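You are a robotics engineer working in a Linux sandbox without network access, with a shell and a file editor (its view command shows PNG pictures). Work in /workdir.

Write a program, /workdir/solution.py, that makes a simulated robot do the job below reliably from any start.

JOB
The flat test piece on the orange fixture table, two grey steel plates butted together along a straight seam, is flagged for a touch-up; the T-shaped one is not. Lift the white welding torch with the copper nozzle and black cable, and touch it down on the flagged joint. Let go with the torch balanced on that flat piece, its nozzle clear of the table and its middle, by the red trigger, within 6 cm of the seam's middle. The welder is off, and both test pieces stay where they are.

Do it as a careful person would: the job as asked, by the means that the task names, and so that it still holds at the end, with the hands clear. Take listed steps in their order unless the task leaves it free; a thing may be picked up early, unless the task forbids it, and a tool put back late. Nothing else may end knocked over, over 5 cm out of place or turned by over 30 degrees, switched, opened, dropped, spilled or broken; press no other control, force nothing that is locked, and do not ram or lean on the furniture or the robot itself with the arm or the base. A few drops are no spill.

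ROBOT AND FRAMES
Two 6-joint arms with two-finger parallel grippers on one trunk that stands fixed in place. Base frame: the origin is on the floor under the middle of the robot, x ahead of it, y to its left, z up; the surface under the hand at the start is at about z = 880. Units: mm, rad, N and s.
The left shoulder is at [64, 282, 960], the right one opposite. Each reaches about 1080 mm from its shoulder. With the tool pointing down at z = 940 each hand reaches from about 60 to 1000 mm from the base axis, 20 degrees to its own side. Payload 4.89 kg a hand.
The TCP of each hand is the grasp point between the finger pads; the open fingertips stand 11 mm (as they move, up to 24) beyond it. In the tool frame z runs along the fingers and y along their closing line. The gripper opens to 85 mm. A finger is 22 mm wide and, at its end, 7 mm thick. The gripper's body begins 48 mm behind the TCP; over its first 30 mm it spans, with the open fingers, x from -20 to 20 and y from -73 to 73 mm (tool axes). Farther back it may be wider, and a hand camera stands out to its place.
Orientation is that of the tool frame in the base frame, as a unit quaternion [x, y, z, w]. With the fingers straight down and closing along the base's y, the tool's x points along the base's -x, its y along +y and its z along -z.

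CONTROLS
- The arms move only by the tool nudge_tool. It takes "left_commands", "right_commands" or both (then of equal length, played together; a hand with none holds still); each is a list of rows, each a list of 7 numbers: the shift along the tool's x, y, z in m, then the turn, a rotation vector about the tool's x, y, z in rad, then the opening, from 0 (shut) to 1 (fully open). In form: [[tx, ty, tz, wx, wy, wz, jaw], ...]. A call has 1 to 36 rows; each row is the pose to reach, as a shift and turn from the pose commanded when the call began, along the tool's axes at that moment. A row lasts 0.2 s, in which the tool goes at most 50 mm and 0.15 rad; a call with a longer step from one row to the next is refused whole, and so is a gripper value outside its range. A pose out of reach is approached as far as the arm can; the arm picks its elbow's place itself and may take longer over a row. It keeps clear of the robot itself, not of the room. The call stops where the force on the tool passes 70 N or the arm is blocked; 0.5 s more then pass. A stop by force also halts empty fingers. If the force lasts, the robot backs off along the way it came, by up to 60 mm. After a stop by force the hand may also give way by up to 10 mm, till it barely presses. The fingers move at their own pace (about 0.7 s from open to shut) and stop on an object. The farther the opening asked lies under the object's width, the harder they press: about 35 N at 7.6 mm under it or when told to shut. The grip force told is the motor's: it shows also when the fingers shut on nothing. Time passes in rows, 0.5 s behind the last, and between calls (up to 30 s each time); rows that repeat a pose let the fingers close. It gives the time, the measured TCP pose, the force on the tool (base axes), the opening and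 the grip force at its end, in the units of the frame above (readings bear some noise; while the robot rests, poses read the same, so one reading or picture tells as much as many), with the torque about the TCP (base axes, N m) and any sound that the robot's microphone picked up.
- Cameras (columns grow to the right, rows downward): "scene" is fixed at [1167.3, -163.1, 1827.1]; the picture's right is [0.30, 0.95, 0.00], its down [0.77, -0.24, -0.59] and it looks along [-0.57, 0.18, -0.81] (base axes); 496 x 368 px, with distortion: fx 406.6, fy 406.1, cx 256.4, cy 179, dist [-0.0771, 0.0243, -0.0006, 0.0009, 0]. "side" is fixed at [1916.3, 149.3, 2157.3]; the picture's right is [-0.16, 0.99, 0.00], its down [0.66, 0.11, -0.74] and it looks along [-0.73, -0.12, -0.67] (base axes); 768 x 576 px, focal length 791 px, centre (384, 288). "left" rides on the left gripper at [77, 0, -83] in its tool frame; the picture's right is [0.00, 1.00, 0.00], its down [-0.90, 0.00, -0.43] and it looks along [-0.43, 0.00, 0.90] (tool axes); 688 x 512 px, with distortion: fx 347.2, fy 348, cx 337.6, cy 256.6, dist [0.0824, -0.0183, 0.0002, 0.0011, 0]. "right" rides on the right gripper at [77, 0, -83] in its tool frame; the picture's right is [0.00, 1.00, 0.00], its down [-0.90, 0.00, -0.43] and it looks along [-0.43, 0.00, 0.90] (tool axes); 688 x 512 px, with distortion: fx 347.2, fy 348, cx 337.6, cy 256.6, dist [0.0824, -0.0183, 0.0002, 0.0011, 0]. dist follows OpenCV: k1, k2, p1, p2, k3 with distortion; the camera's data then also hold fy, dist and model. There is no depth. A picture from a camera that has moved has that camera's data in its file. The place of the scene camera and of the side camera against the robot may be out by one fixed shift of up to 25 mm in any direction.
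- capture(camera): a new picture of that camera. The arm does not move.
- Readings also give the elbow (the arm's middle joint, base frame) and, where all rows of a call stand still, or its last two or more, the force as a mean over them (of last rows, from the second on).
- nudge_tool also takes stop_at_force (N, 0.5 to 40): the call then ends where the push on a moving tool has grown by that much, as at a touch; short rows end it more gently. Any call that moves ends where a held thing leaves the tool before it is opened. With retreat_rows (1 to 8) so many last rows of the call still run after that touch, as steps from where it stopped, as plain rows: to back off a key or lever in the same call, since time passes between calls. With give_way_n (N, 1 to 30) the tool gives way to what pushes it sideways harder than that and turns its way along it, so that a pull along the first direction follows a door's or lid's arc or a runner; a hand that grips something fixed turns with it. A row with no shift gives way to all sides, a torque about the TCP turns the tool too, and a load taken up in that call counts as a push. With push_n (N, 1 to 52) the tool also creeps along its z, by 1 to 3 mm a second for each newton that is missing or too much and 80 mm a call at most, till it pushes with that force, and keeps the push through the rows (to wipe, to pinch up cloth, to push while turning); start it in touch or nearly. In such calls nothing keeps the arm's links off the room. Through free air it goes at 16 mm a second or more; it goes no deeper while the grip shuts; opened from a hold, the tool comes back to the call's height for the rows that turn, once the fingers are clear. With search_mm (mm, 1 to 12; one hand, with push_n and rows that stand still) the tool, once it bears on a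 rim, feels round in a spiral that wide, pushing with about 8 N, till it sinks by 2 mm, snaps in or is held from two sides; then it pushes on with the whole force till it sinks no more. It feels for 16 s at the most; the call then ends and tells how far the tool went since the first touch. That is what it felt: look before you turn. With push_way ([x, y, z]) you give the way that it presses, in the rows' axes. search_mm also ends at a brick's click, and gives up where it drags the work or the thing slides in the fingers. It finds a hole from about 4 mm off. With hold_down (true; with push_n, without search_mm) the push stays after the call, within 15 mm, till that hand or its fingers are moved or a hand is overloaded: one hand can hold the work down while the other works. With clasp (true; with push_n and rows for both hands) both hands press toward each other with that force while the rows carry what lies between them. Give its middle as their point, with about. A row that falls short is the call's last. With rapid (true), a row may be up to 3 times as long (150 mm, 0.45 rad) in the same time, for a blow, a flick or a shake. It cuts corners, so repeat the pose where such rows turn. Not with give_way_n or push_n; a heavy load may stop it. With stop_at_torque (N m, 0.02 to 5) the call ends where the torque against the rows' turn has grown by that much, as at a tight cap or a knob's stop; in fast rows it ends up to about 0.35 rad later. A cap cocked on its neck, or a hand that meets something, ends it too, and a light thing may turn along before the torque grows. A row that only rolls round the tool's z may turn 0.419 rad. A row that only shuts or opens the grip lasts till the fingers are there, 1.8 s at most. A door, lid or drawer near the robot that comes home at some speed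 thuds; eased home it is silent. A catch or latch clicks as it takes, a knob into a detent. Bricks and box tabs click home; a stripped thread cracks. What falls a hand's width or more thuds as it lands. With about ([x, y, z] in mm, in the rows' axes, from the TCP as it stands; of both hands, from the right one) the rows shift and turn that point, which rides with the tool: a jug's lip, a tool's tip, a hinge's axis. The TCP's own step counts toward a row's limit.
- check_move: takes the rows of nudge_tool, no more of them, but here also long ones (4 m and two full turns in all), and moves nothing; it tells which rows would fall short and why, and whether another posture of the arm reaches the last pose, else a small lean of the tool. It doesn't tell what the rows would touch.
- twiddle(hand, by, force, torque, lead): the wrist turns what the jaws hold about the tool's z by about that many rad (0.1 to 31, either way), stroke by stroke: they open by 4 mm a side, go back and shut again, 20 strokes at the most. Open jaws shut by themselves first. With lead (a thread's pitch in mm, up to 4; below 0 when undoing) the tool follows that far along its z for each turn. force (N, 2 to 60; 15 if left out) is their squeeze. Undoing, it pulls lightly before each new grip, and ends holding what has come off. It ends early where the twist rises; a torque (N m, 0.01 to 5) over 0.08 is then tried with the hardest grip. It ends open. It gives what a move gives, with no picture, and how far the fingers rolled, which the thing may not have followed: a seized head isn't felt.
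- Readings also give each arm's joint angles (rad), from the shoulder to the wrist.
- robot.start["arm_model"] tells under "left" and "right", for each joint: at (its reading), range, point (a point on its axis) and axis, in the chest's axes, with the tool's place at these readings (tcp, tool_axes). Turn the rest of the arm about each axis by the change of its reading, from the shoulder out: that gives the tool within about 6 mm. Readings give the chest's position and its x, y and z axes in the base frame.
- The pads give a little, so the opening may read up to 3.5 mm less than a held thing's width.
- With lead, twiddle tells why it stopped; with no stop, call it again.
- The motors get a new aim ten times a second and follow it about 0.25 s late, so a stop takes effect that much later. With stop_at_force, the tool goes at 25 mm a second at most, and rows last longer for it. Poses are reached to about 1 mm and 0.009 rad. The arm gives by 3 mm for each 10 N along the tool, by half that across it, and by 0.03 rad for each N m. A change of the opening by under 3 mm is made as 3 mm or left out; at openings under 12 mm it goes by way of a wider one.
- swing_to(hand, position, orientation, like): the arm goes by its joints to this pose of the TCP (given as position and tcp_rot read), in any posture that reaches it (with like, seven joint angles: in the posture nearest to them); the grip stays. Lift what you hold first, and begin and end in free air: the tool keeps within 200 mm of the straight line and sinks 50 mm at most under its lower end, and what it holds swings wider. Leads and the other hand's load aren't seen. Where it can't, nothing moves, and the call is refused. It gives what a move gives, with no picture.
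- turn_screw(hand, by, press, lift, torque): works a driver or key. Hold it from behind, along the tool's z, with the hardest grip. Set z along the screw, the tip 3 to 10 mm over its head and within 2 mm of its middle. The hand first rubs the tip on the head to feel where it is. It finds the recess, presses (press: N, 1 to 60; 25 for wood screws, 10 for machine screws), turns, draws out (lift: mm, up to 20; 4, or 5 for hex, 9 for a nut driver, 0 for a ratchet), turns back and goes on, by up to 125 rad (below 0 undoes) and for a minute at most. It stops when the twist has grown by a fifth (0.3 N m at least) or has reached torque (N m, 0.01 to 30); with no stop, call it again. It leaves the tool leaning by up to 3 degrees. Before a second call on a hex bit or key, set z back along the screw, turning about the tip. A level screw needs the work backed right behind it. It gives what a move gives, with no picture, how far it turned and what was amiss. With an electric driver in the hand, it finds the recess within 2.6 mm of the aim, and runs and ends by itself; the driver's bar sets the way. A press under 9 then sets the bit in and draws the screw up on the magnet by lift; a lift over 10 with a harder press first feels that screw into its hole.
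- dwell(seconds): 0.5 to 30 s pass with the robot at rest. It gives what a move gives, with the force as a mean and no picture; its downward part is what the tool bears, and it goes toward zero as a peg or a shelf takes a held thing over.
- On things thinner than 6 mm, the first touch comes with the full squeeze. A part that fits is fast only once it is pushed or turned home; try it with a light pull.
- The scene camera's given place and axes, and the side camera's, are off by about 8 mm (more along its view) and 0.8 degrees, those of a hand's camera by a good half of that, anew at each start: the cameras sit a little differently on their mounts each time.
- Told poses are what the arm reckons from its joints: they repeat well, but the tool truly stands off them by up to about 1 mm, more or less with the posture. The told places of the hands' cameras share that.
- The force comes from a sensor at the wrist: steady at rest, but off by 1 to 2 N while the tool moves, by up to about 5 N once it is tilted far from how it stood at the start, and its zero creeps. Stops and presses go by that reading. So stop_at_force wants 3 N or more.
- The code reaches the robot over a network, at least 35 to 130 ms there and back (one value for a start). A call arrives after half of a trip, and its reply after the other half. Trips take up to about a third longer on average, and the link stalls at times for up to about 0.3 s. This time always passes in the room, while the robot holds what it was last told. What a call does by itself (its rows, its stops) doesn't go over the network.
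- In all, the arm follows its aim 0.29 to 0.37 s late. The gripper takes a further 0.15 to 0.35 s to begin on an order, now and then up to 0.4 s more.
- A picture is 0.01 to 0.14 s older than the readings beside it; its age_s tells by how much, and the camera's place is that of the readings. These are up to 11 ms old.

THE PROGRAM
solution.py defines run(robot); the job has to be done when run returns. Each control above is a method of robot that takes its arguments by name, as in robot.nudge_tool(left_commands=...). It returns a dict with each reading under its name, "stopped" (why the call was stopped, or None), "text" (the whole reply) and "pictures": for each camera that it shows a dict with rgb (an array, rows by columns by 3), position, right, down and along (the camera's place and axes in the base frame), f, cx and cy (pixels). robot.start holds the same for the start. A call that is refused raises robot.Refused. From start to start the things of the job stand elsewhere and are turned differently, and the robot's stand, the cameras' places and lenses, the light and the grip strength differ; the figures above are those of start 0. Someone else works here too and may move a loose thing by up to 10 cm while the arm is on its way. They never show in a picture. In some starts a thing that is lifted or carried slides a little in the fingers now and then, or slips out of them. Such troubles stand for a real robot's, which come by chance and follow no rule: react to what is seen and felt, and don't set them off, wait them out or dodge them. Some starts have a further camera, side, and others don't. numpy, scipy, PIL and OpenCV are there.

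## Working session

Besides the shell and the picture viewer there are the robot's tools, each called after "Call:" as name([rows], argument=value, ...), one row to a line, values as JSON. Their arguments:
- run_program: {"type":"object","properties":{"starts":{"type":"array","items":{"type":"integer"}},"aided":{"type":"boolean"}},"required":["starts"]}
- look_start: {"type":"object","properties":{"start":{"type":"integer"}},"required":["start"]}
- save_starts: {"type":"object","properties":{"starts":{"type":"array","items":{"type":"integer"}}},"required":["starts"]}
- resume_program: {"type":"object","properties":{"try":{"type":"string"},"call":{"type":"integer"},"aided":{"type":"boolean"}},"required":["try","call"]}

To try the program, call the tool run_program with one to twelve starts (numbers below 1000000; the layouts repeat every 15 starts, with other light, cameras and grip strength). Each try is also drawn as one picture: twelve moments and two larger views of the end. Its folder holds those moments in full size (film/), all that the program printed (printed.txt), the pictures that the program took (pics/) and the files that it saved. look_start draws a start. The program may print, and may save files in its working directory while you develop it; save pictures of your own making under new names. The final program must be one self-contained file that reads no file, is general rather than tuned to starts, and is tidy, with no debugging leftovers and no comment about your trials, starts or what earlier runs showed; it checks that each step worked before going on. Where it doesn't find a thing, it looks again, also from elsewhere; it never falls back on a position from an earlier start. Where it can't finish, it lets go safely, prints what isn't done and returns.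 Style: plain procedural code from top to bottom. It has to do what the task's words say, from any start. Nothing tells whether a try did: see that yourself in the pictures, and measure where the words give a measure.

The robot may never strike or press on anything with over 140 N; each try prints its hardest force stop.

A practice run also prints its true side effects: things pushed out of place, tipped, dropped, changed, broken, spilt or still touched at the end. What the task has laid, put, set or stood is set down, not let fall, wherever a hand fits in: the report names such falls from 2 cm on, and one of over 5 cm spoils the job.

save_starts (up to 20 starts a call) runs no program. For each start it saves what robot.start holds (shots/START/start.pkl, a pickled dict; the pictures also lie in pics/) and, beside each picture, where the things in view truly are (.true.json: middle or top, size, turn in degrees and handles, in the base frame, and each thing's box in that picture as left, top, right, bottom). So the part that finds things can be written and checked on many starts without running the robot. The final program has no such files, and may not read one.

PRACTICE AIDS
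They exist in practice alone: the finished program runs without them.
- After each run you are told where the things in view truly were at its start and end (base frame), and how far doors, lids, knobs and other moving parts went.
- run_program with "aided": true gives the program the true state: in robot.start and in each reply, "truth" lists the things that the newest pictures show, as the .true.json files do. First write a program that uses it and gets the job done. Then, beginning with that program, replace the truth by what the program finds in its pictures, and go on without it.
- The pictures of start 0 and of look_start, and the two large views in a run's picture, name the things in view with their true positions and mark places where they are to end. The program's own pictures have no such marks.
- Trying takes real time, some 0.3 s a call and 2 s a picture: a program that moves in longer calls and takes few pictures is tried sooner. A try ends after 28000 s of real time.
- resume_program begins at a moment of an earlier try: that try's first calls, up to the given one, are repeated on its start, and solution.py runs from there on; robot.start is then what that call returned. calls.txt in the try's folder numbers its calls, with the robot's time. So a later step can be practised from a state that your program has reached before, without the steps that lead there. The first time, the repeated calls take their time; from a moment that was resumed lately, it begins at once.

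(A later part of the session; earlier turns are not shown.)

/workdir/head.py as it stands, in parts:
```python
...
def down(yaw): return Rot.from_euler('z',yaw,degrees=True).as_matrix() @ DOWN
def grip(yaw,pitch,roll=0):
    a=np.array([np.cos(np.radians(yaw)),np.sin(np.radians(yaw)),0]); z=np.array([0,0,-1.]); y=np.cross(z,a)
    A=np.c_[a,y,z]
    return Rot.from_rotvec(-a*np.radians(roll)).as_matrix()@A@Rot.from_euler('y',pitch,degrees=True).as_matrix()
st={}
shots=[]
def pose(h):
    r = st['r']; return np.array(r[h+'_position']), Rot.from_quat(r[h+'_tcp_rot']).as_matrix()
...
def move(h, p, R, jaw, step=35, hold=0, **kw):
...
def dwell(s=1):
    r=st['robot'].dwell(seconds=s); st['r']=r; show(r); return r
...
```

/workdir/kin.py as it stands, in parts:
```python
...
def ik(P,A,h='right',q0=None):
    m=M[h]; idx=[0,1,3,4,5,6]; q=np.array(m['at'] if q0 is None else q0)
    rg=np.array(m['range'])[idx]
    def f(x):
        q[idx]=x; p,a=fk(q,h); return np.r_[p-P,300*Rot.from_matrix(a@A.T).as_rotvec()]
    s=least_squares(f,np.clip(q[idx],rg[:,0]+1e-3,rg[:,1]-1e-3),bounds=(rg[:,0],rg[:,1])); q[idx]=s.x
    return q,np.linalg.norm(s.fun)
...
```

View /workdir/pics/a.png

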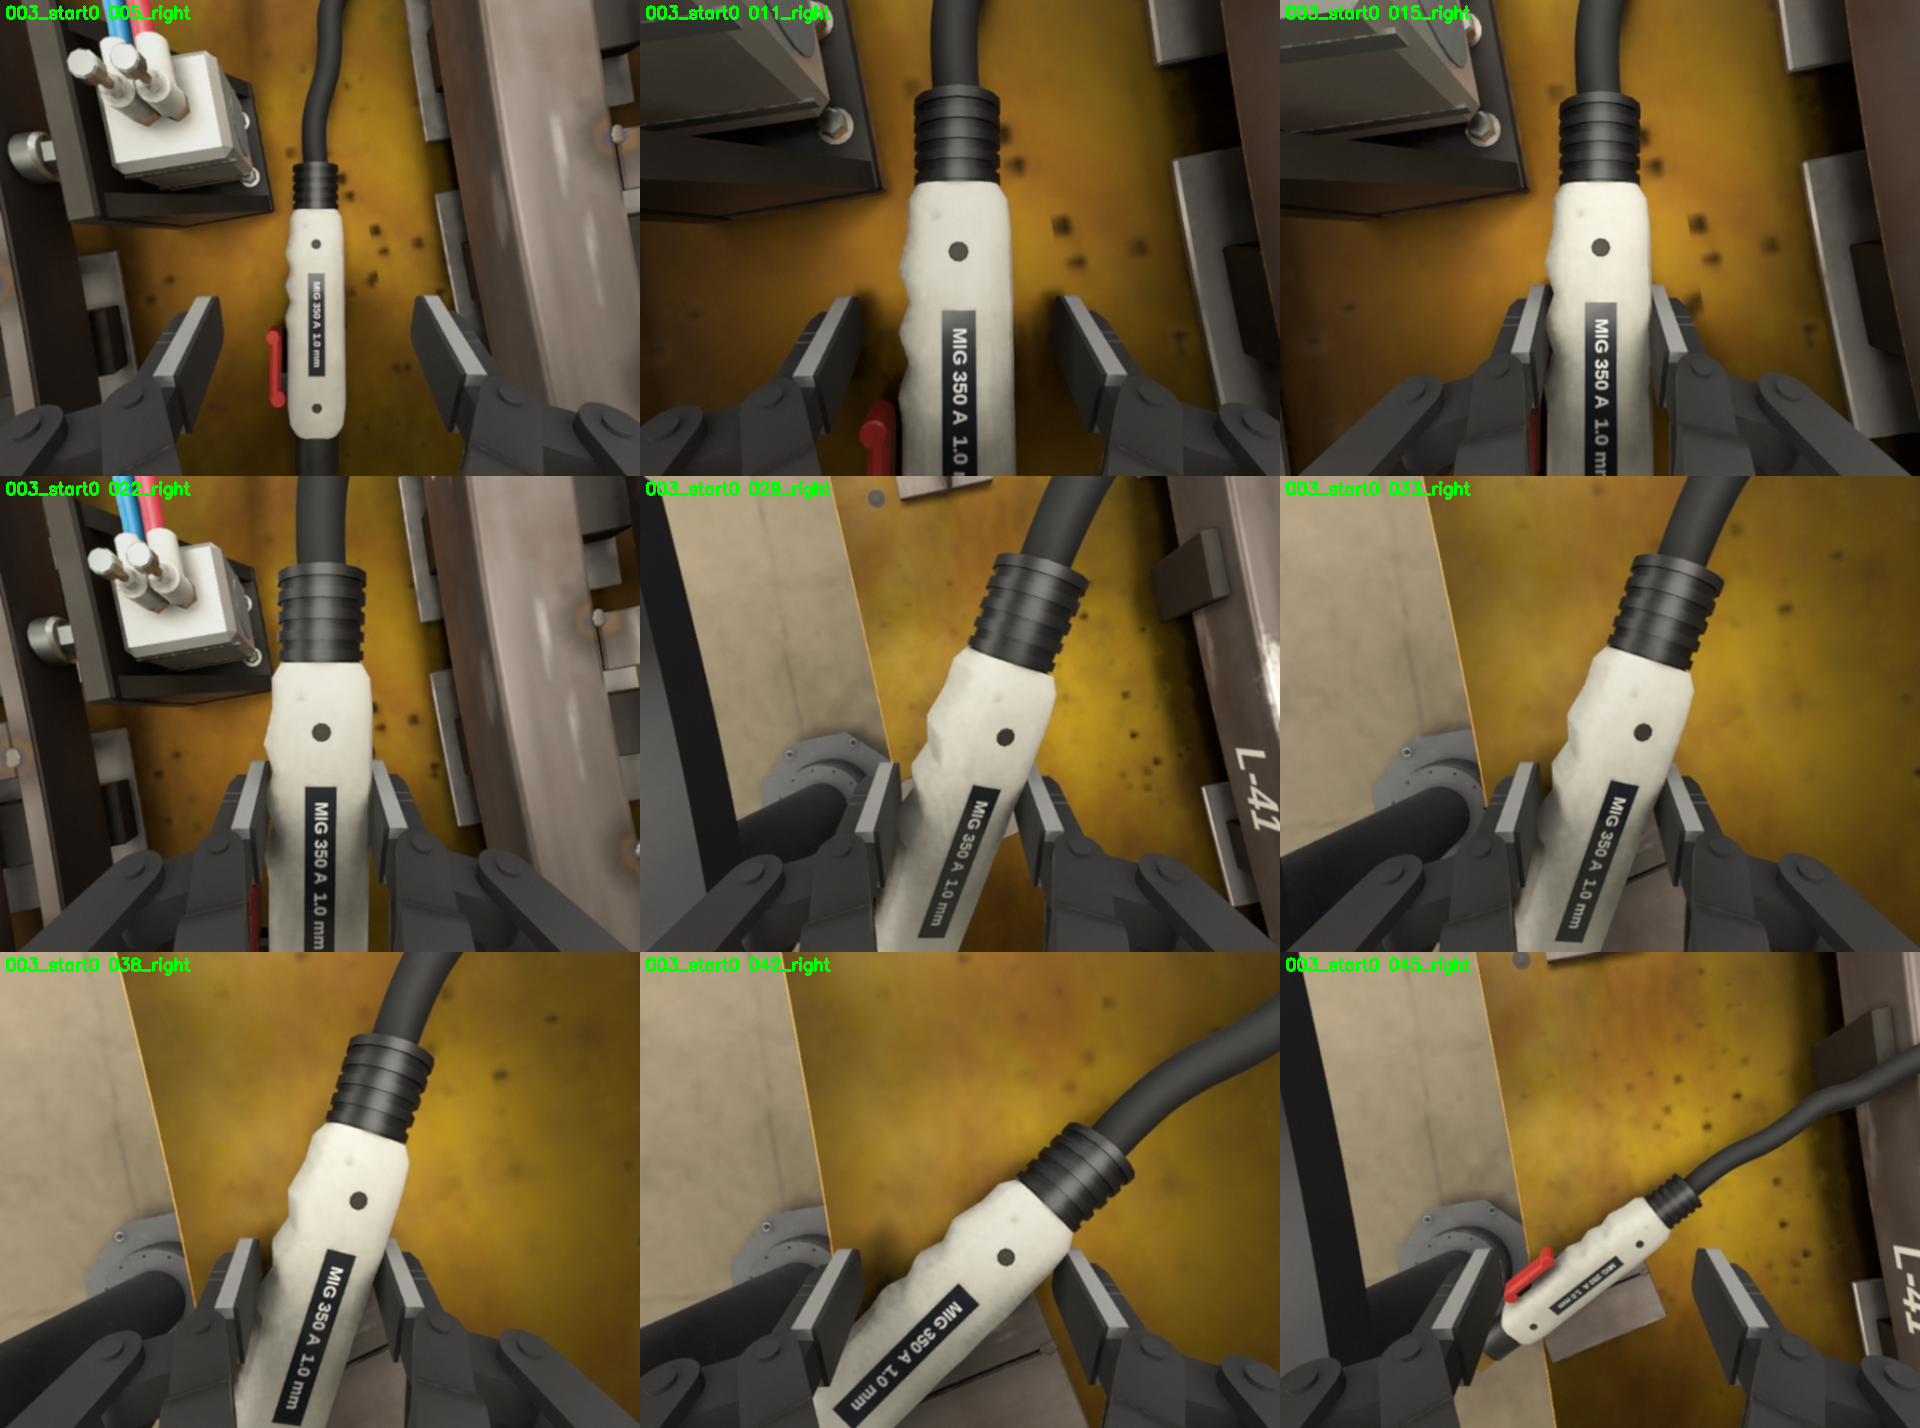

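View /workdir/pics/b.png

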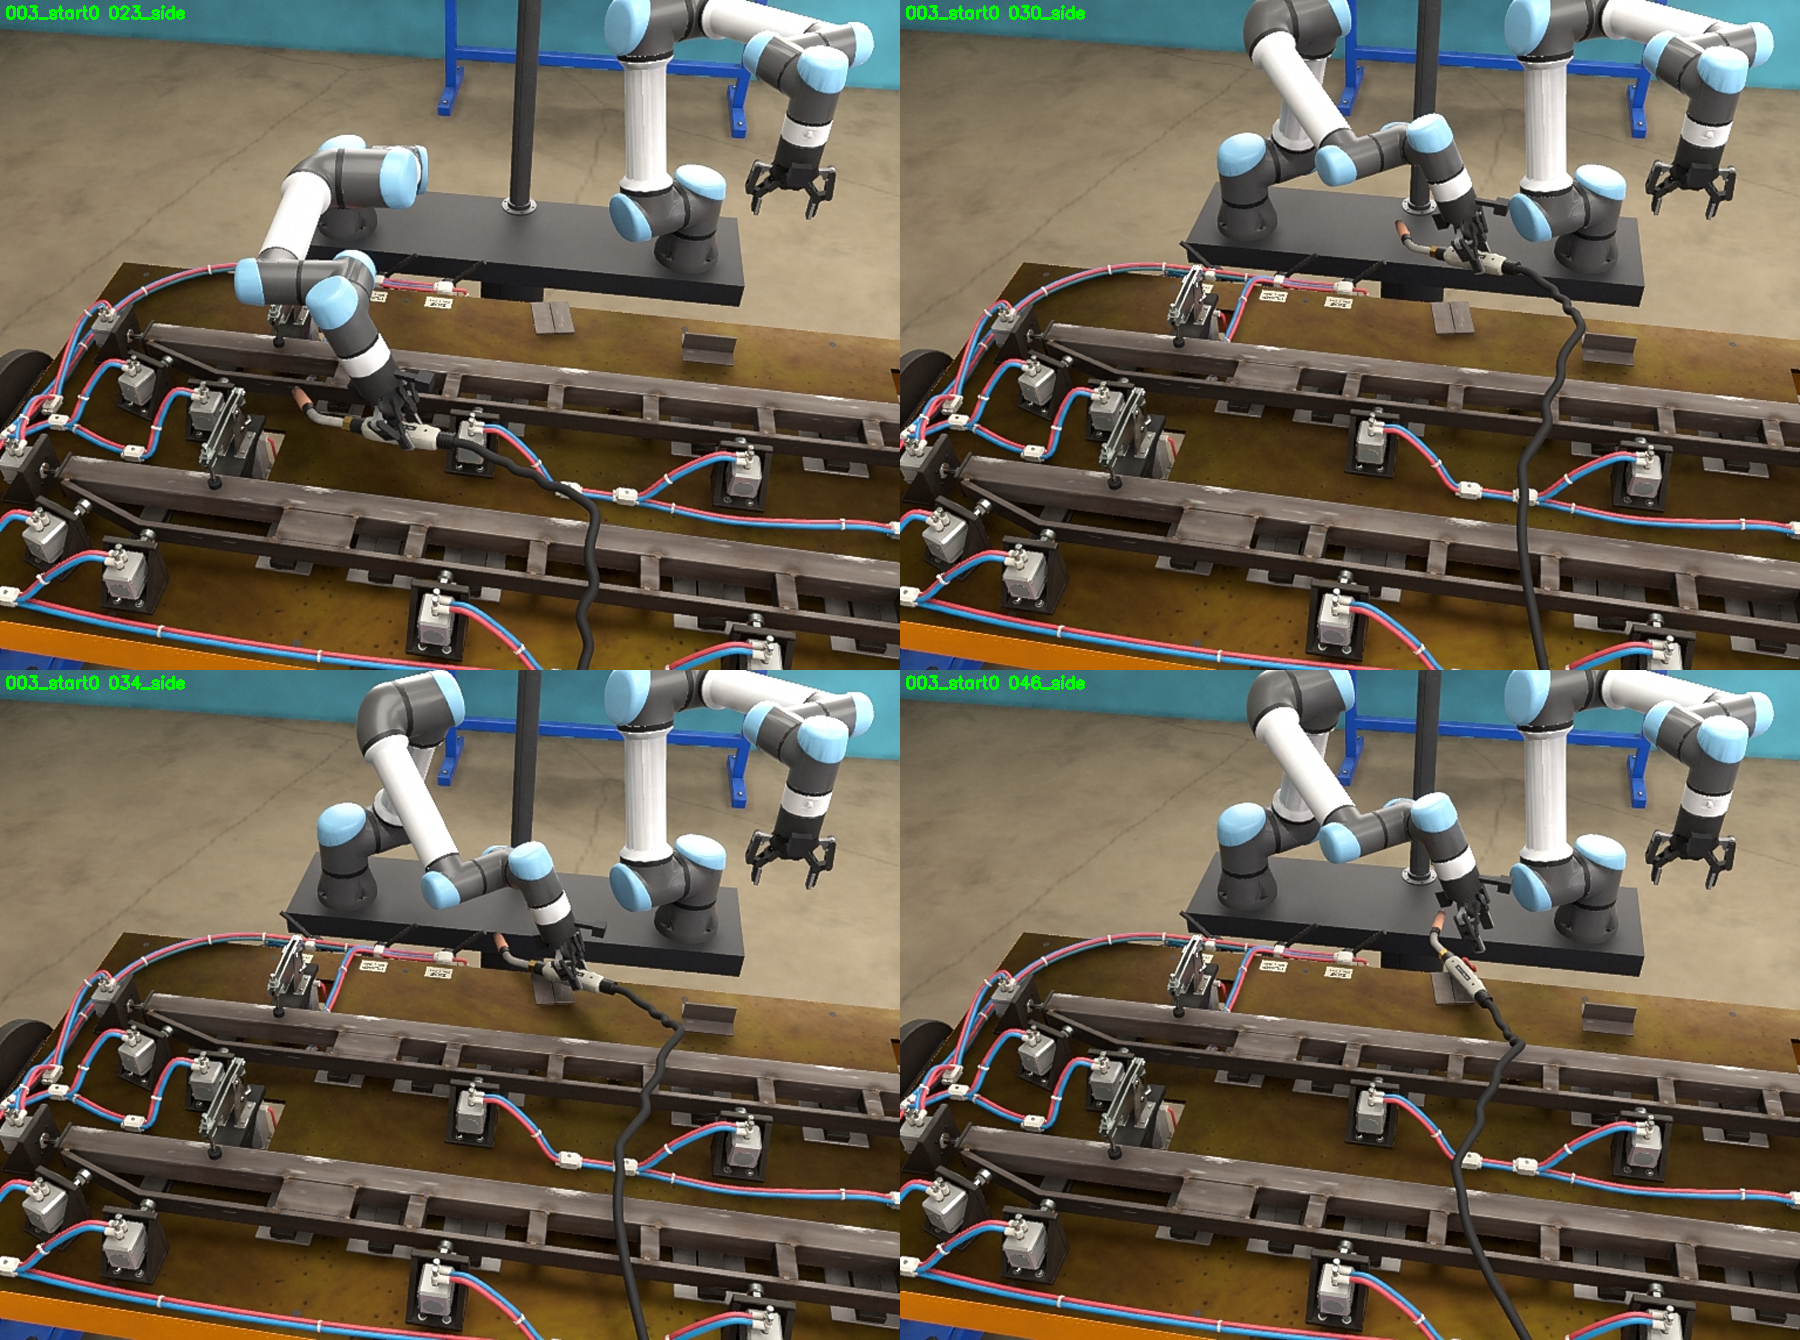

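```bash
cd /workdir; cat >> head.py <<'E'
def ax(yaw): return np.array([np.cos(np.radians(yaw)),np.sin(np.radians(yaw)),0])
def lat(yaw): return np.array([np.sin(np.radians(yaw)),-np.cos(np.radians(yaw)),0])
def tare():
    r=st['robot'].dwell(seconds=1); st['r']=r; R=pose('right')[1]
    st['F0']=R.T@np.array(r['right_contact_force']); st['M0']=R.T@np.array(r['right_moment'])
def wr(tag=''):
    r=st['r']; p,R=pose('right')
    F=np.array(r.get('right_mean force',r['right_contact_force']))-R@st['F0']; M=np.array(r['right_moment'])-R@st['M0']
    yaw=np.degrees(np.arctan2(R[0,1],-R[1,1]))
    B=np.array([ax(yaw),lat(yaw),[0,0,1]])
    print(f'{tag:10s} t={r["time_s"]:.0f} p={np.round(p)} yaw={yaw:.0f} w={r["right_gripper_width"]} Fxyz={np.round(F,1)} Fst={np.round((B@F)[:2],1)} M(s,t,z)={np.round(B@M,2)} {(r["stopped"] or "")[:50]}')
    return F,B@M
def go(p,yaw,jaw=0,pitch=25,roll=0,step=20,hold=3,tag='',**kw):
    p0,R0 = pose('right'); R=grip(yaw,pitch,roll)
    d = R0.T@(np.array(p)-p0); w = Rot.from_matrix(R0.T@R).as_rotvec()
    n = int(max(1,np.ceil(np.linalg.norm(d)/step),np.ceil(np.linalg.norm(w)/0.06)))
    n=min(n,36-hold)
    rows = [[float(v) for v in list(d*k/n/1000)+list(w*k/n)+[jaw]] for k in list(range(1,n+1))+[n]*hold]
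    st['r'] = st['robot'].nudge_tool(right_commands=rows,**kw)
    return wr(tag) if 'F0' in st else None
def truth(c='right'):
    r=st['robot'].capture(camera=c); T={t['name']:t for t in r.get('truth',[])}
    if 'welding torch' in T:
        t=T['welding torch']; n=T.get('welding torch nozzle',{}); g=T.get('welding torch trigger',{}); b=T.get('butt joint test piece')
        print('      TRUE centre',t['centre'],'yaw',t['yaw']+130,'H',t['handles'][0],'nozzle',n.get('centre'),n.get('foot_top_z'),'trig',g.get('centre'),g.get('axis'),g.get('now'), 'piece',b and b['centre'],'dist',b and round(float(np.linalg.norm(np.array(t['centre'])-b['centre']-[0,0,7]))))
    return T
E
cat head.py > solution.py; cat >> solution.py <<'E'
def run(robot):
    st['r']=robot.start; st['robot']=robot
    T={t['name']:t for t in robot.start['truth']}
    h=np.array(T['welding torch']['handles'][0]); pc=np.array(T['butt joint test piece']['centre'])
    r=move('left',[450,520,1200],down(0),1)
    go([700,-150,1120],80,1,step=45,hold=0)
    go(h+[0,0,100],80,.85,step=40,hold=0)
    go(h+[0,0,12],80,.85); tare()
    go(h+[0,0,12],80,0,hold=5,tag='shut')
    go(h+[0,0,30],80,tag='lift')
    go(h+[0,0,60],80,tag='lift')
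    go(h+[0,0,120],75,tag='lift')
    go(h+[-60,20,160],70,tag='up')
    g=pc+50*ax(45); g[2]=1040
    p0=h+[-60,20,160]
    for k in (.25,.5,.75,1):
        go(p0+(g-p0)*k,70-25*k,tag='carry')
    go(g+[-70,0,0],40,tag='over'); truth('side')
    go(g+[-70,0,-60],40,tag='over'); 
    go(g+[-35,0,-60],45,tag='back'); 
    go(g+[0,0,-60],45,tag='back'); truth('side')
    g[2]=935
    go(g,45,tag='low'); truth('side')
    for y in (55,65,55,45,35,45):
        q=pc+50*ax(y); q[2]=935
        go(q,y,tag='scan')
    for z in (925,920,916,912):
        g[2]=z; go(g,45,tag='down')
    truth()
    go(pose('right')[0],45,.85,hold=6,tag='open'); truth()
    go(pose('right')[0]+[0,0,120],45,.85,tag='away'); truth(); truth('side')
E
```

```text
(no output)
```

Call:
run_program(starts=[0], aided=true)

```text
start 0: the program ran to its end; ended at 56 s after 38 calls; force stops 0; side effects: none; picture: runs/004_start0/film.png
truly, at the start (base frame, mm): welding torch middle [869.0, -164.0, 896.0], turned -50.0 degrees; butt joint test piece middle [447.0, 124.0, 884.0], turned 12.0 degrees; steel beam workpiece middle [722.0, 265.0, 925.0], turned -90.0 degrees; toggle clamp arm middle [631.0, -385.0, 1013.0], turned to -0.1 degrees (shut -3.0, open 78.0); clamp piston rod middle [540.0, -385.0, 968.0], slid to -0.1 (shut -4.0, open 50.0); T-joint test piece middle [495.0, 440.0, 902.0], turned -90.0 degrees; side pusher pad middle [807.0, 475.0, 930.0], slid to 1.0 (shut -22.0, open 3.0); side pusher pad middle [807.0, 15.0, 930.0], slid to 1.0 (shut -22.0, open 3.0); clamp valve lever middle [309.0, -256.0, 848.0], turned to 50.0 degrees (shut -50.0, open 50.0); side pusher valve lever middle [309.0, -101.0, 848.0], turned to 50.0 degrees (shut -50.0,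 open 50.0); welding torch nozzle middle [834.0, -303.0, 896.0], turned -50.0 degrees
truly, at the end (base frame, mm): welding torch middle [858.0, -145.0, 896.0], turned -53.0 degrees; butt joint test piece middle [447.0, 124.0, 884.0], turned 12.0 degrees; steel beam workpiece middle [722.0, 265.0, 925.0], turned -90.0 degrees; T-joint test piece middle [495.0, 440.0, 902.0], turned -90.0 degrees; side pusher valve lever middle [309.0, -101.0, 848.0], turned to 50.0 degrees (shut -50.0, open 50.0); side pusher pad middle [807.0, 15.0, 930.0], slid to 1.0 (shut -22.0, open 3.0); clamp piston rod middle [540.0, 845.0, 968.0], slid to -0.1 (shut -4.0, open 50.0)
truly, parts that move: toggle clamp arm turns from -3 (shut) to 78 (open) degrees: -0.1 at the start, -0.1 to -0.1 on the way, -0.1 at the end; clamp piston rod slides from -4 (shut) to 50 (open) mm: -0.1 at the start, -0.1 to -0.1 on the way, -0.1 at the end; side pusher pad slides from -22 (shut) to 3 (open) mm: 1 at the start, 1 to 1 on the way, 1 at the end; clamp valve lever turns from -50 (shut) to 50 (open) degrees: 50 at the start, 50 to 50 on the way, 50 at the end; side pusher valve lever turns from -50 (shut) to 50 (open) degrees: 50 at the start, 50 to 50 on the way, 50 at the end; toggle clamp arm turns from -3 (shut) to 78 (open) degrees: -0.1 at the start, -0.1 to -0.1 on the way, -0.1 at the end; welding torch trigger slides from 0 (shut) to 4 (open) mm: -0 at the start, -0 to -0 on the way, -0 at the end; toggle clamp arm turns from -3 (shut) to 78 (open) degrees: -0.1 at the start, -0.1 to -0.1 on the way, -0.1 at the end
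back       t=38 p=[ 480.  153. 1000.] yaw=47 w=0.0 Fxyz=[-0.2  1.   1.1] Fst=[ 0.6 -0.9] M(s,t,z)=[-0.1  -0.16 -0.05] 
      TRUE centre [858.0, -145.0, 896.0] yaw 77.0 H [906.0, -69.0, 899.0] nozzle None None trig None None None piece [447.0, 124.0, 884.0] dist 491
low        t=39 p=[482. 154. 975.] yaw=47 w=0.0 Fxyz=[-0.   0.5  0.1] Fst=[ 0.4 -0.4] M(s,t,z)=[-0.03 -0.06 -0.01] 
      TRUE centre [858.0, -145.0, 896.0] yaw 77.0 H [906.0, -69.0, 899.0] nozzle None None trig None None None piece [447.0, 124.0, 884.0] dist 491
scan       t=41 p=[476. 165. 936.] yaw=55 w=0.0 Fxyz=[0.1 0.3 0.4] Fst=[ 0.3 -0.1] M(s,t,z)=[ 0.04 -0.11  0.01] 
scan       t=43 p=[468. 169. 935.] yaw=65 w=0.0 Fxyz=[ 0.2 -0.  -0.1] Fst=[0.1 0.2] M(s,t,z)=[0.05 0.02 0.01] 
scan       t=45 p=[476. 165. 935.] yaw=55 w=0.0 Fxyz=[-0.2 -0.   0.6] Fst=[-0.1 -0.2] M(s,t,z)=[ 0.01 -0.11  0.01] 
scan       t=47 p=[483. 158. 935.] yaw=47 w=0.0 Fxyz=[-0.1  0.3  0.1] Fst=[ 0.1 -0.3] M(s,t,z)=[-0.02 -0.09 -0.01] 
scan       t=48 p=[485. 156. 935.] yaw=47 w=0.0 Fxyz=[0.1 0.  0.2] Fst=[0.1 0. ] M(s,t,z)=[ 0.02 -0.04 -0.01] 
scan       t=48 p=[485. 156. 935.] yaw=47 w=0.0 Fxyz=[ 0.2 -0.1  0.6] Fst=[0.1 0.2] M(s,t,z)=[ 0.03 -0.05  0.  ] 
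down       t=49 p=[485. 156. 932.] yaw=47 w=0.0 Fxyz=[-0.8 -0.4  0.7] Fst=[-0.8 -0.4] M(s,t,z)=[-0.02  0.06 -0.01] 
down       t=50 p=[486. 156. 929.] yaw=47 w=0.0 Fxyz=[-0.1  0.6  0.2] Fst=[ 0.4 -0.5] M(s,t,z)=[-0.04 -0.08 -0.04] 
down       t=51 p=[486. 156. 926.] yaw=47 w=0.0 Fxyz=[ 0.3 -0.4  0.7] Fst=[-0.1  0.5] M(s,t,z)=[ 0.07 -0.06  0.03] 
down       t=52 p=[486. 156. 923.] yaw=47 w=0.0 Fxyz=[-0.4 -0.3  0.6] Fst=[-0.5 -0.1] M(s,t,z)=[-0.01  0.03  0.  ] 
      TRUE centre [858.0, -145.0, 896.0] yaw 77.0 H [906.0, -69.0, 899.0] nozzle None None trig None None None piece [447.0, 124.0, 884.0] dist 491
open       t=54 p=[487. 153. 923.] yaw=47 w=73.0 Fxyz=[-0.2 -0.1  0.3] Fst=[-0.2 -0.1] M(s,t,z)=[-0.03  0.03 -0.01] 
      TRUE centre [858.0, -145.0, 896.0] yaw 77.0 H [906.0, -69.0, 899.0] nozzle None None trig None None None piece [447.0, 124.0, 884.0] dist 491
away       t=55 p=[489. 151. 993.] yaw=47 w=73.0 Fxyz=[ 0.3  0.1 -0.2] Fst=[0.3 0.1] M(s,t,z)=[ 0.04 -0.02  0.  ] 
      TRUE centre [858.0, -145.0, 896.0] yaw 77.0 H [906.0, -69.0, 899.0] nozzle None None trig None None None piece [447.0, 124.0, 884.0] dist 491
      TRUE centre [858.0, -145.0, 896.0] yaw 77.0 H [906.0, -69.0, 899.0] nozzle None None trig None None None piece [447.0, 124.0, 884.0] dist 491
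```

```bash
cd /workdir; cat $(ls -d runs/* | tail -1)/printed.txt
```

```text
left [ 450  520 1200]
    2.5 [449.3, 520.1, 1200.1] F [-0.4, -0.4, -0.2] M [0.06, -0.06, -0.01] w 85.1 0.1 el [-24.9, 355.0, 1371.0] None
shut       t=17 p=[913. -85. 908.] yaw=80 w=36.9 Fxyz=[ 0.7  0.2 -0.1] Fst=[0.3 0.7] M(s,t,z)=[ 0.05 -0.03  0.07] 
lift       t=19 p=[913. -85. 925.] yaw=79 w=36.9 Fxyz=[  0.9   0.  -10.8] Fst=[0.2 0.8] M(s,t,z)=[ 0.18  0.14 -0.18] 
lift       t=20 p=[913. -85. 956.] yaw=80 w=36.9 Fxyz=[  1.3  -0.2 -11.9] Fst=[0.  1.3] M(s,t,z)=[ 0.16  0.03 -0.38] 
lift       t=22 p=[ 912.  -85. 1014.] yaw=75 w=0.0 Fxyz=[-0.1  0.4 -0.3] Fst=[ 0.3 -0.2] M(s,t,z)=[-0.03 -0.02 -0.01] stopped in row 4 (right hand): the held thing left
up         t=24 p=[ 853.  -65. 1056.] yaw=70 w=0.0 Fxyz=[ 0.1 -0.6  0.3] Fst=[-0.5  0.3] M(s,t,z)=[0.08 0.03 0.03] 
carry      t=26 p=[ 760.   -9. 1052.] yaw=64 w=0.0 Fxyz=[ 0.2  0.2 -0.7] Fst=[0.2 0.1] M(s,t,z)=[ 0.06 -0.02  0.03] 
carry      t=29 p=[ 668.   48. 1048.] yaw=58 w=0.0 Fxyz=[-0.1 -0.3 -0.3] Fst=[-0.3  0.1] M(s,t,z)=[0.09 0.01 0.03] 
carry      t=31 p=[ 575.  104. 1045.] yaw=51 w=0.0 Fxyz=[ 0.1 -0.5 -0.1] Fst=[-0.3  0.4] M(s,t,z)=[0.04 0.03 0.03] 
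carry      t=33 p=[ 491.  152. 1040.] yaw=46 w=0.0 Fxyz=[-0.3  0.3  0.1] Fst=[ 0.  -0.5] M(s,t,z)=[-0.06 -0.01 -0.03] 
over       t=34 p=[ 488.  152. 1040.] yaw=47 w=0.0 Fxyz=[ 0.5 -0.1 -0.1] Fst=[0.3 0.4] M(s,t,z)=[ 0.08 -0.04  0.03] 
      TRUE centre [858.0, -145.0, 896.0] yaw 77.0 H [906.0, -69.0, 899.0] nozzle None None trig None None None piece [447.0, 124.0, 884.0] dist 491
over       t=35 p=[ 481.  150. 1034.] yaw=47 w=0.0 Fxyz=[ 0.3  0.4 -0. ] Fst=[ 0.5 -0.1] M(s,t,z)=[ 0.01 -0.07 -0.01] 
back       t=36 p=[ 474.  152. 1021.] yaw=47 w=0.0 Fxyz=[-0.   0.7  0.5] Fst=[ 0.5 -0.5] M(s,t,z)=[-0.06 -0.09 -0.04] 
back       t=38 p=[ 480.  153. 1000.] yaw=47 w=0.0 Fxyz=[-0.2  1.   1.1] Fst=[ 0.6 -0.9] M(s,t,z)=[-0.1  -0.16 -0.05] 
      TRUE centre [858.0, -145.0, 896.0] yaw 77.0 H [906.0, -69.0, 899.0] nozzle None None trig None None None piece [447.0, 124.0, 884.0] dist 491
low        t=39 p=[482. 154. 975.] yaw=47 w=0.0 Fxyz=[-0.   0.5  0.1] Fst=[ 0.4 -0.4] M(s,t,z)=[-0.03 -0.06 -0.01] 
      TRUE centre [858.0, -145.0, 896.0] yaw 77.0 H [906.0, -69.0, 899.0] nozzle None None trig None None None piece [447.0, 124.0, 884.0] dist 491
scan       t=41 p=[476. 165. 936.] yaw=55 w=0.0 Fxyz=[0.1 0.3 0.4] Fst=[ 0.3 -0.1] M(s,t,z)=[ 0.04 -0.11  0.01] 
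scan       t=43 p=[468. 169. 935.] yaw=65 w=0.0 Fxyz=[ 0.2 -0.  -0.1] Fst=[0.1 0.2] M(s,t,z)=[0.05 0.02 0.01] 
scan       t=45 p=[476. 165. 935.] yaw=55 w=0.0 Fxyz=[-0.2 -0.   0.6] Fst=[-0.1 -0.2] M(s,t,z)=[ 0.01 -0.11  0.01] 
scan       t=47 p=[483. 158. 935.] yaw=47 w=0.0 Fxyz=[-0.1  0.3  0.1] Fst=[ 0.1 -0.3] M(s,t,z)=[-0.02 -0.09 -0.01] 
scan       t=48 p=[485. 156. 935.] yaw=47 w=0.0 Fxyz=[0.1 0.  0.2] Fst=[0.1 0. ] M(s,t,z)=[ 0.02 -0.04 -0.01] 
scan       t=48 p=[485. 156. 935.] yaw=47 w=0.0 Fxyz=[ 0.2 -0.1  0.6] Fst=[0.1 0.2] M(s,t,z)=[ 0.03 -0.05  0.  ] 
down       t=49 p=[485. 156. 932.] yaw=47 w=0.0 Fxyz=[-0.8 -0.4  0.7] Fst=[-0.8 -0.4] M(s,t,z)=[-0.02  0.06 -0.01] 
down       t=50 p=[486. 156. 929.] yaw=47 w=0.0 Fxyz=[-0.1  0.6  0.2] Fst=[ 0.4 -0.5] M(s,t,z)=[-0.04 -0.08 -0.04] 
down       t=51 p=[486. 156. 926.] yaw=47 w=0.0 Fxyz=[ 0.3 -0.4  0.7] Fst=[-0.1  0.5] M(s,t,z)=[ 0.07 -0.06  0.03] 
down       t=52 p=[486. 156. 923.] yaw=47 w=0.0 Fxyz=[-0.4 -0.3  0.6] Fst=[-0.5 -0.1] M(s,t,z)=[-0.01  0.03  0.  ] 
      TRUE centre [858.0, -145.0, 896.0] yaw 77.0 H [906.0, -69.0, 899.0] nozzle None None trig None None None piece [447.0, 124.0, 884.0] dist 491
open       t=54 p=[487. 153. 923.] yaw=47 w=73.0 Fxyz=[-0.2 -0.1  0.3] Fst=[-0.2 -0.1] M(s,t,z)=[-0.03  0.03 -0.01] 
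      TRUE centre [858.0, -145.0, 896.0] yaw 77.0 H [906.0, -69.0, 899.0] nozzle None None trig None None None piece [447.0, 124.0, 884.0] dist 491
away       t=55 p=[489. 151. 993.] yaw=47 w=73.0 Fxyz=[ 0.3  0.1 -0.2] Fst=[0.3 0.1] M(s,t,z)=[ 0.04 -0.02  0.  ] 
      TRUE centre [858.0, -145.0, 896.0] yaw 77.0 H [906.0, -69.0, 899.0] nozzle None None trig None None None piece [447.0, 124.0, 884.0] dist 491
      TRUE centre [858.0, -145.0, 896.0] yaw 77.0 H [906.0, -69.0, 899.0] nozzle None None trig None None None piece [447.0, 124.0, 884.0] dist 491
```

View /workdir/runs/004_start0/film.png

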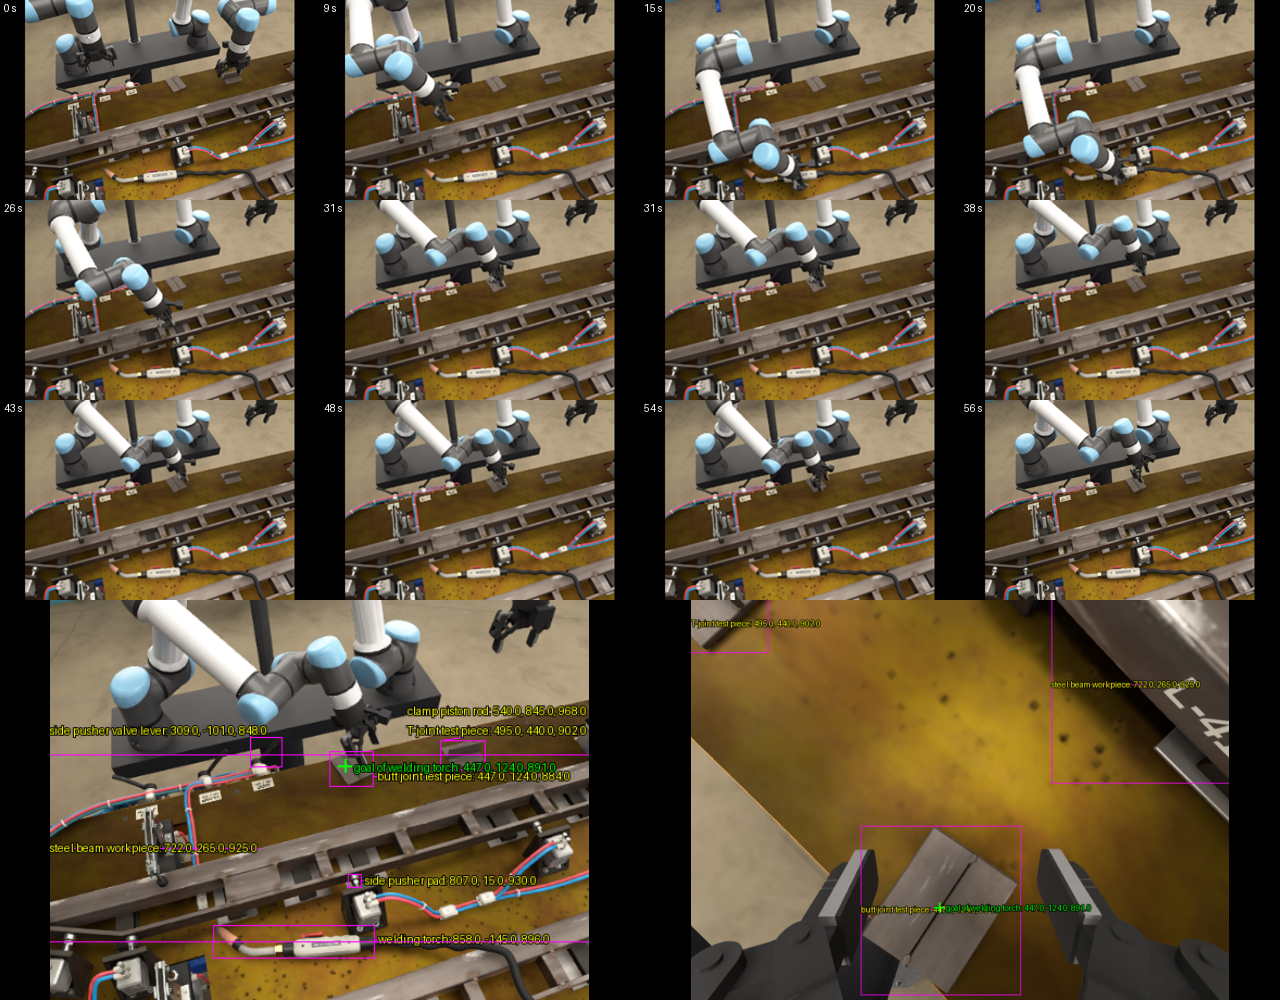

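```bash
cd /workdir; cat runs/004_start0/calls.txt | head -14; python3 -c "
from kin import *
for P in [(480,160,910),(600,320,910),(430,-10,910)]:
  for yaw in (80,60,45,30):
    q,e=ik(np.array(P,float),grip(yaw,25,0),q0=[0.7,0.468,0,1.7,2.5,1.3,2.5]); print(P,yaw,q.round(2),round(e,1))
print('camera on the nozzle side')
for P in [(913,-85,906),(963,-135,906),(913,-85,1000),(963,-135,1000)]:
    print(P)
    for roll in (0,5,10,15,20):
        s=''
        for pitch in (0,10,15,20,25):
            A=grip(80,pitch,roll)@np.diag([-1,-1,1.])
            q,e=ik(np.array(P,float),A); s+=f'  p{pitch}: e={e:4.1f} el={q[3]:.2f} q6={q[6]:.1f}'
        print('  roll',roll,s)
"
```

```text
1 2.5 s nudge_tool
2 9.2 s nudge_tool
3 11.4 s nudge_tool
4 13.7 s nudge_tool
5 15.3 s dwell
6 17.2 s nudge_tool
7 18.7 s nudge_tool
8 20.4 s nudge_tool
9 21.8 s nudge_tool
10 23.9 s nudge_tool
11 26.4 s nudge_tool
12 28.9 s nudge_tool
13 31.4 s nudge_tool
14 33.4 s nudge_tool
(480, 160, 910) 80 [0.66 0.5  0.   1.72 2.55 1.28 2.45] 0.0
(480, 160, 910) 60 [0.71 0.5  0.   1.75 2.66 1.43 2.83] 0.0
(480, 160, 910) 45 [0.74 0.5  0.   1.75 2.68 1.53 3.05] 14.5
(480, 160, 910) 30 [0.7  0.49 0.   1.77 2.7  1.55 3.05] 86.4
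(600, 320, 910) 80 [0.72 0.95 0.   0.92 2.21 1.3  2.52] 0.0
(600, 320, 910) 60 [0.76 0.93 0.   0.97 2.32 1.45 2.88] 0.0
(600, 320, 910) 45 [0.78 0.93 0.   0.97 2.34 1.55 3.05] 26.3
(600, 320, 910) 30 [0.76 0.92 0.   0.99 2.36 1.59 3.05] 99.8
(430, -10, 910) 80 [0.43 0.17 0.   2.18 2.61 1.22 2.22] 0.0
(430, -10, 910) 60 [0.49 0.17 0.   2.22 2.77 1.34 2.63] 0.0
(430, -10, 910) 45 [0.55 0.18 0.   2.23 2.83 1.47 2.92] 0.0
(430, -10, 910) 30 [0.54 0.17 0.   2.24 2.84 1.53 3.05] 38.0
camera on the nozzle side
(913, -85, 906)
  roll 0   p0: e= 8.6 el=0.03 q6=-1.2  p10: e= 0.0 el=0.34 q6=-1.2  p15: e= 0.0 el=0.47 q6=-1.2  p20: e= 0.0 el=0.58 q6=-1.2  p25: e= 0.0 el=0.66 q6=-1.2
  roll 5   p0: e= 0.0 el=0.28 q6=-1.2  p10: e= 0.0 el=0.55 q6=-1.2  p15: e= 0.0 el=0.64 q6=-1.2  p20: e= 0.0 el=0.72 q6=-1.2  p25: e= 0.0 el=0.78 q6=-1.2
  roll 10   p0: e= 0.0 el=0.52 q6=-1.2  p10: e= 0.0 el=0.70 q6=-1.2  p15: e= 0.0 el=0.77 q6=-1.2  p20: e= 0.0 el=0.83 q6=-1.2  p25: e= 0.0 el=0.88 q6=-1.2
  roll 15   p0: e= 0.0 el=0.67 q6=-1.2  p10: e= 0.0 el=0.82 q6=-1.2  p15: e= 0.0 el=0.87 q6=-1.2  p20: e= 0.0 el=0.93 q6=-1.2  p25: e= 0.0 el=0.97 q6=-1.2
  roll 20   p0: e= 0.0 el=0.79 q6=-1.2  p10: e= 0.0 el=0.91 q6=-1.2  p15: e= 0.0 el=0.96 q6=-1.2  p20: e= 0.0 el=1.01 q6=-1.2  p25: e= 0.0 el=1.05 q6=-1.3
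(963, -135, 906)
  roll 0   p0: e=31.2 el=0.03 q6=-1.2  p10: e=16.0 el=0.03 q6=-1.3  p15: e= 8.7 el=0.03 q6=-1.3  p20: e= 1.5 el=0.03 q6=-1.3  p25: e= 0.0 el=0.27 q6=-1.3
  roll 5   p0: e=16.2 el=0.03 q6=-1.2  p10: e= 1.1 el=0.03 q6=-1.3  p15: e= 0.0 el=0.28 q6=-1.3  p20: e= 0.0 el=0.41 q6=-1.3  p25: e= 0.0 el=0.50 q6=-1.3
  roll 10   p0: e= 1.4 el=0.03 q6=-1.2  p10: e= 0.0 el=0.42 q6=-1.3  p15: e= 0.0 el=0.51 q6=-1.3  p20: e= 0.0 el=0.59 q6=-1.3  p25: e= 0.0 el=0.65 q6=-1.3
  roll 15   p0: e= 0.0 el=0.41 q6=-1.2  p10: e= 0.0 el=0.60 q6=-1.3  p15: e= 0.0 el=0.66 q6=-1.3  p20: e= 0.0 el=0.72 q6=-1.3  p25: e= 0.0 el=0.77 q6=-1.3
  roll 20   p0: e= 0.0 el=0.59 q6=-1.2  p10: e= 0.0 el=0.73 q6=-1.3  p15: e= 0.0 el=0.78 q6=-1.3  p20: e= 0.0 el=0.83 q6=-1.3  p25: e= 0.0 el=0.86 q6=-1.3
(913, -85, 1000)
  roll 0   p0: e=28.1 el=0.03 q6=-1.2  p10: e=10.7 el=0.03 q6=-1.2  p15: e= 2.1 el=0.03 q6=-1.2  p20: e= 0.0 el=0.29 q6=-1.2  p25: e= 0.0 el=0.44 q6=-1.2
  roll 5   p0: e=13.4 el=0.03 q6=-1.2  p10: e= 0.0 el=0.23 q6=-1.2  p15: e= 0.0 el=0.40 q6=-1.2  p20: e= 0.0 el=0.52 q6=-1.2  p25: e= 0.0 el=0.61 q6=-1.2
  roll 10   p0: e= 0.0 el=0.13 q6=-1.2  p10: e= 0.0 el=0.49 q6=-1.2  p15: e= 0.0 el=0.59 q6=-1.2  p20: e= 0.0 el=0.67 q6=-1.2  p25: e= 0.0 el=0.74 q6=-1.2
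  roll 15   p0: e= 0.0 el=0.45 q6=-1.2  p10: e= 0.0 el=0.65 q6=-1.2  p15: e= 0.0 el=0.73 q6=-1.2  p20: e= 0.0 el=0.79 q6=-1.2  p25: e= 0.0 el=0.85 q6=-1.2
  roll 20   p0: e= 0.0 el=0.62 q6=-1.2  p10: e= 0.0 el=0.78 q6=-1.2  p15: e= 0.0 el=0.84 q6=-1.2  p20: e= 0.0 el=0.89 q6=-1.2  p25: e= 0.0 el=0.94 q6=-1.3
(963, -135, 1000)
  roll 0   p0: e=50.0 el=0.03 q6=-1.2  p10: e=34.6 el=0.03 q6=-1.3  p15: e=27.0 el=0.03 q6=-1.3  p20: e=19.4 el=0.03 q6=-1.3  p25: e=12.0 el=0.03 q6=-1.3
  roll 5   p0: e=34.9 el=0.03 q6=-1.2  p10: e=19.6 el=0.03 q6=-1.3  p15: e=12.2 el=0.03 q6=-1.3  p20: e= 5.0 el=0.03 q6=-1.3  p25: e= 0.0 el=0.17 q6=-1.3
  roll 10   p0: e=19.8 el=0.03 q6=-1.2  p10: e= 4.8 el=0.03 q6=-1.3  p15: e= 0.0 el=0.18 q6=-1.3  p20: e= 0.0 el=0.35 q6=-1.3  p25: e= 0.0 el=0.46 q6=-1.3
  roll 15   p0: e= 5.0 el=0.03 q6=-1.2  p10: e= 0.0 el=0.36 q6=-1.3  p15: e= 0.0 el=0.47 q6=-1.3  p20: e= 0.0 el=0.55 q6=-1.3  p25: e= 0.0 el=0.62 q6=-1.3
  roll 20   p0: e= 0.0 el=0.35 q6=-1.2  p10: e= 0.0 el=0.56 q6=-1.3  p15: e= 0.0 el=0.63 q6=-1.3  p20: e= 0.0 el=0.69 q6=-1.3  p25: e= 0.0 el=0.74 q6=-1.3
```

```bash
cd /workdir; python3 - <<'E'
s=open('head.py').read()
s=s.replace("@Rot.from_euler('y',pitch,degrees=True).as_matrix()\n","@Rot.from_euler('y',pitch,degrees=True).as_matrix()@np.diag([-1.,-1,1])\n")
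s=s.replace("yaw=np.degrees(np.arctan2(R[0,1],-R[1,1]))","yaw=np.degrees(np.arctan2(-R[0,1],R[1,1]))")
s=s.replace("pitch=25,roll=0,step=20","pitch=15,roll=0,step=20")
open('head.py','w').write(s)
E
cat head.py > solution.py; cat >> solution.py <<'E'
def run(robot):
    st['r']=robot.start; st['robot']=robot
    T={t['name']:t for t in robot.start['truth']}
    h=np.array(T['welding torch']['handles'][0]); pc=np.array(T['butt joint test piece']['centre'])
    r=move('left',[450,620,1200],down(0),1)
    go([700,-150,1120],80,1,step=45,hold=0)
    go(h+[-20,0,100],80,.85,step=40,hold=0); T=truth()
    h=np.array(T['welding torch']['handles'][0])
    go(h+[0,0,50],80,.85,step=40,hold=0)
    go(h+[0,0,9],80,.85); tare()
    go(h+[0,0,9],80,0,hold=5,tag='shut'); truth()
    go(h+[0,0,30],80,tag='lift')
    go(h+[0,0,60],80,tag='lift')
    go(h+[-15,0,120],78,tag='lift'); truth()
    if st['r']['right_gripper_width']<20: return
    p0=h+[-60,20,150]
    go(p0,72,tag='up')
    Y=45
    g=pc+50*ax(Y); g[2]=1040
    for k in (.25,.5,.75,1):
        go(p0+(g-p0)*k,70-(70-Y)*k,tag='carry')
        if st['r']['right_gripper_width']<20: return
    go(g+[-80,40,0],Y,tag='over'); truth('side')
    go(g+[-40,20,-30],Y,tag='back'); 
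    go(g+[0,0,-60],Y,tag='back'); truth('side')
    for y in (30,45,60,75,90,75):
        q=pc+50*ax(y); q[2]=980
        go(q,y,tag='scan')
    truth('side')
    q[2]=935
    go(q,75,tag='low'); truth('side')
    for z in (925,920,916,912):
        q[2]=z; go(q,75,tag='down')
    truth()
    go(pose('right')[0],75,.85,hold=6,tag='open'); truth()
    go(pose('right')[0]+[0,0,120],75,.85,tag='away'); truth(); truth('side')
E
```

```text
(no output)
```

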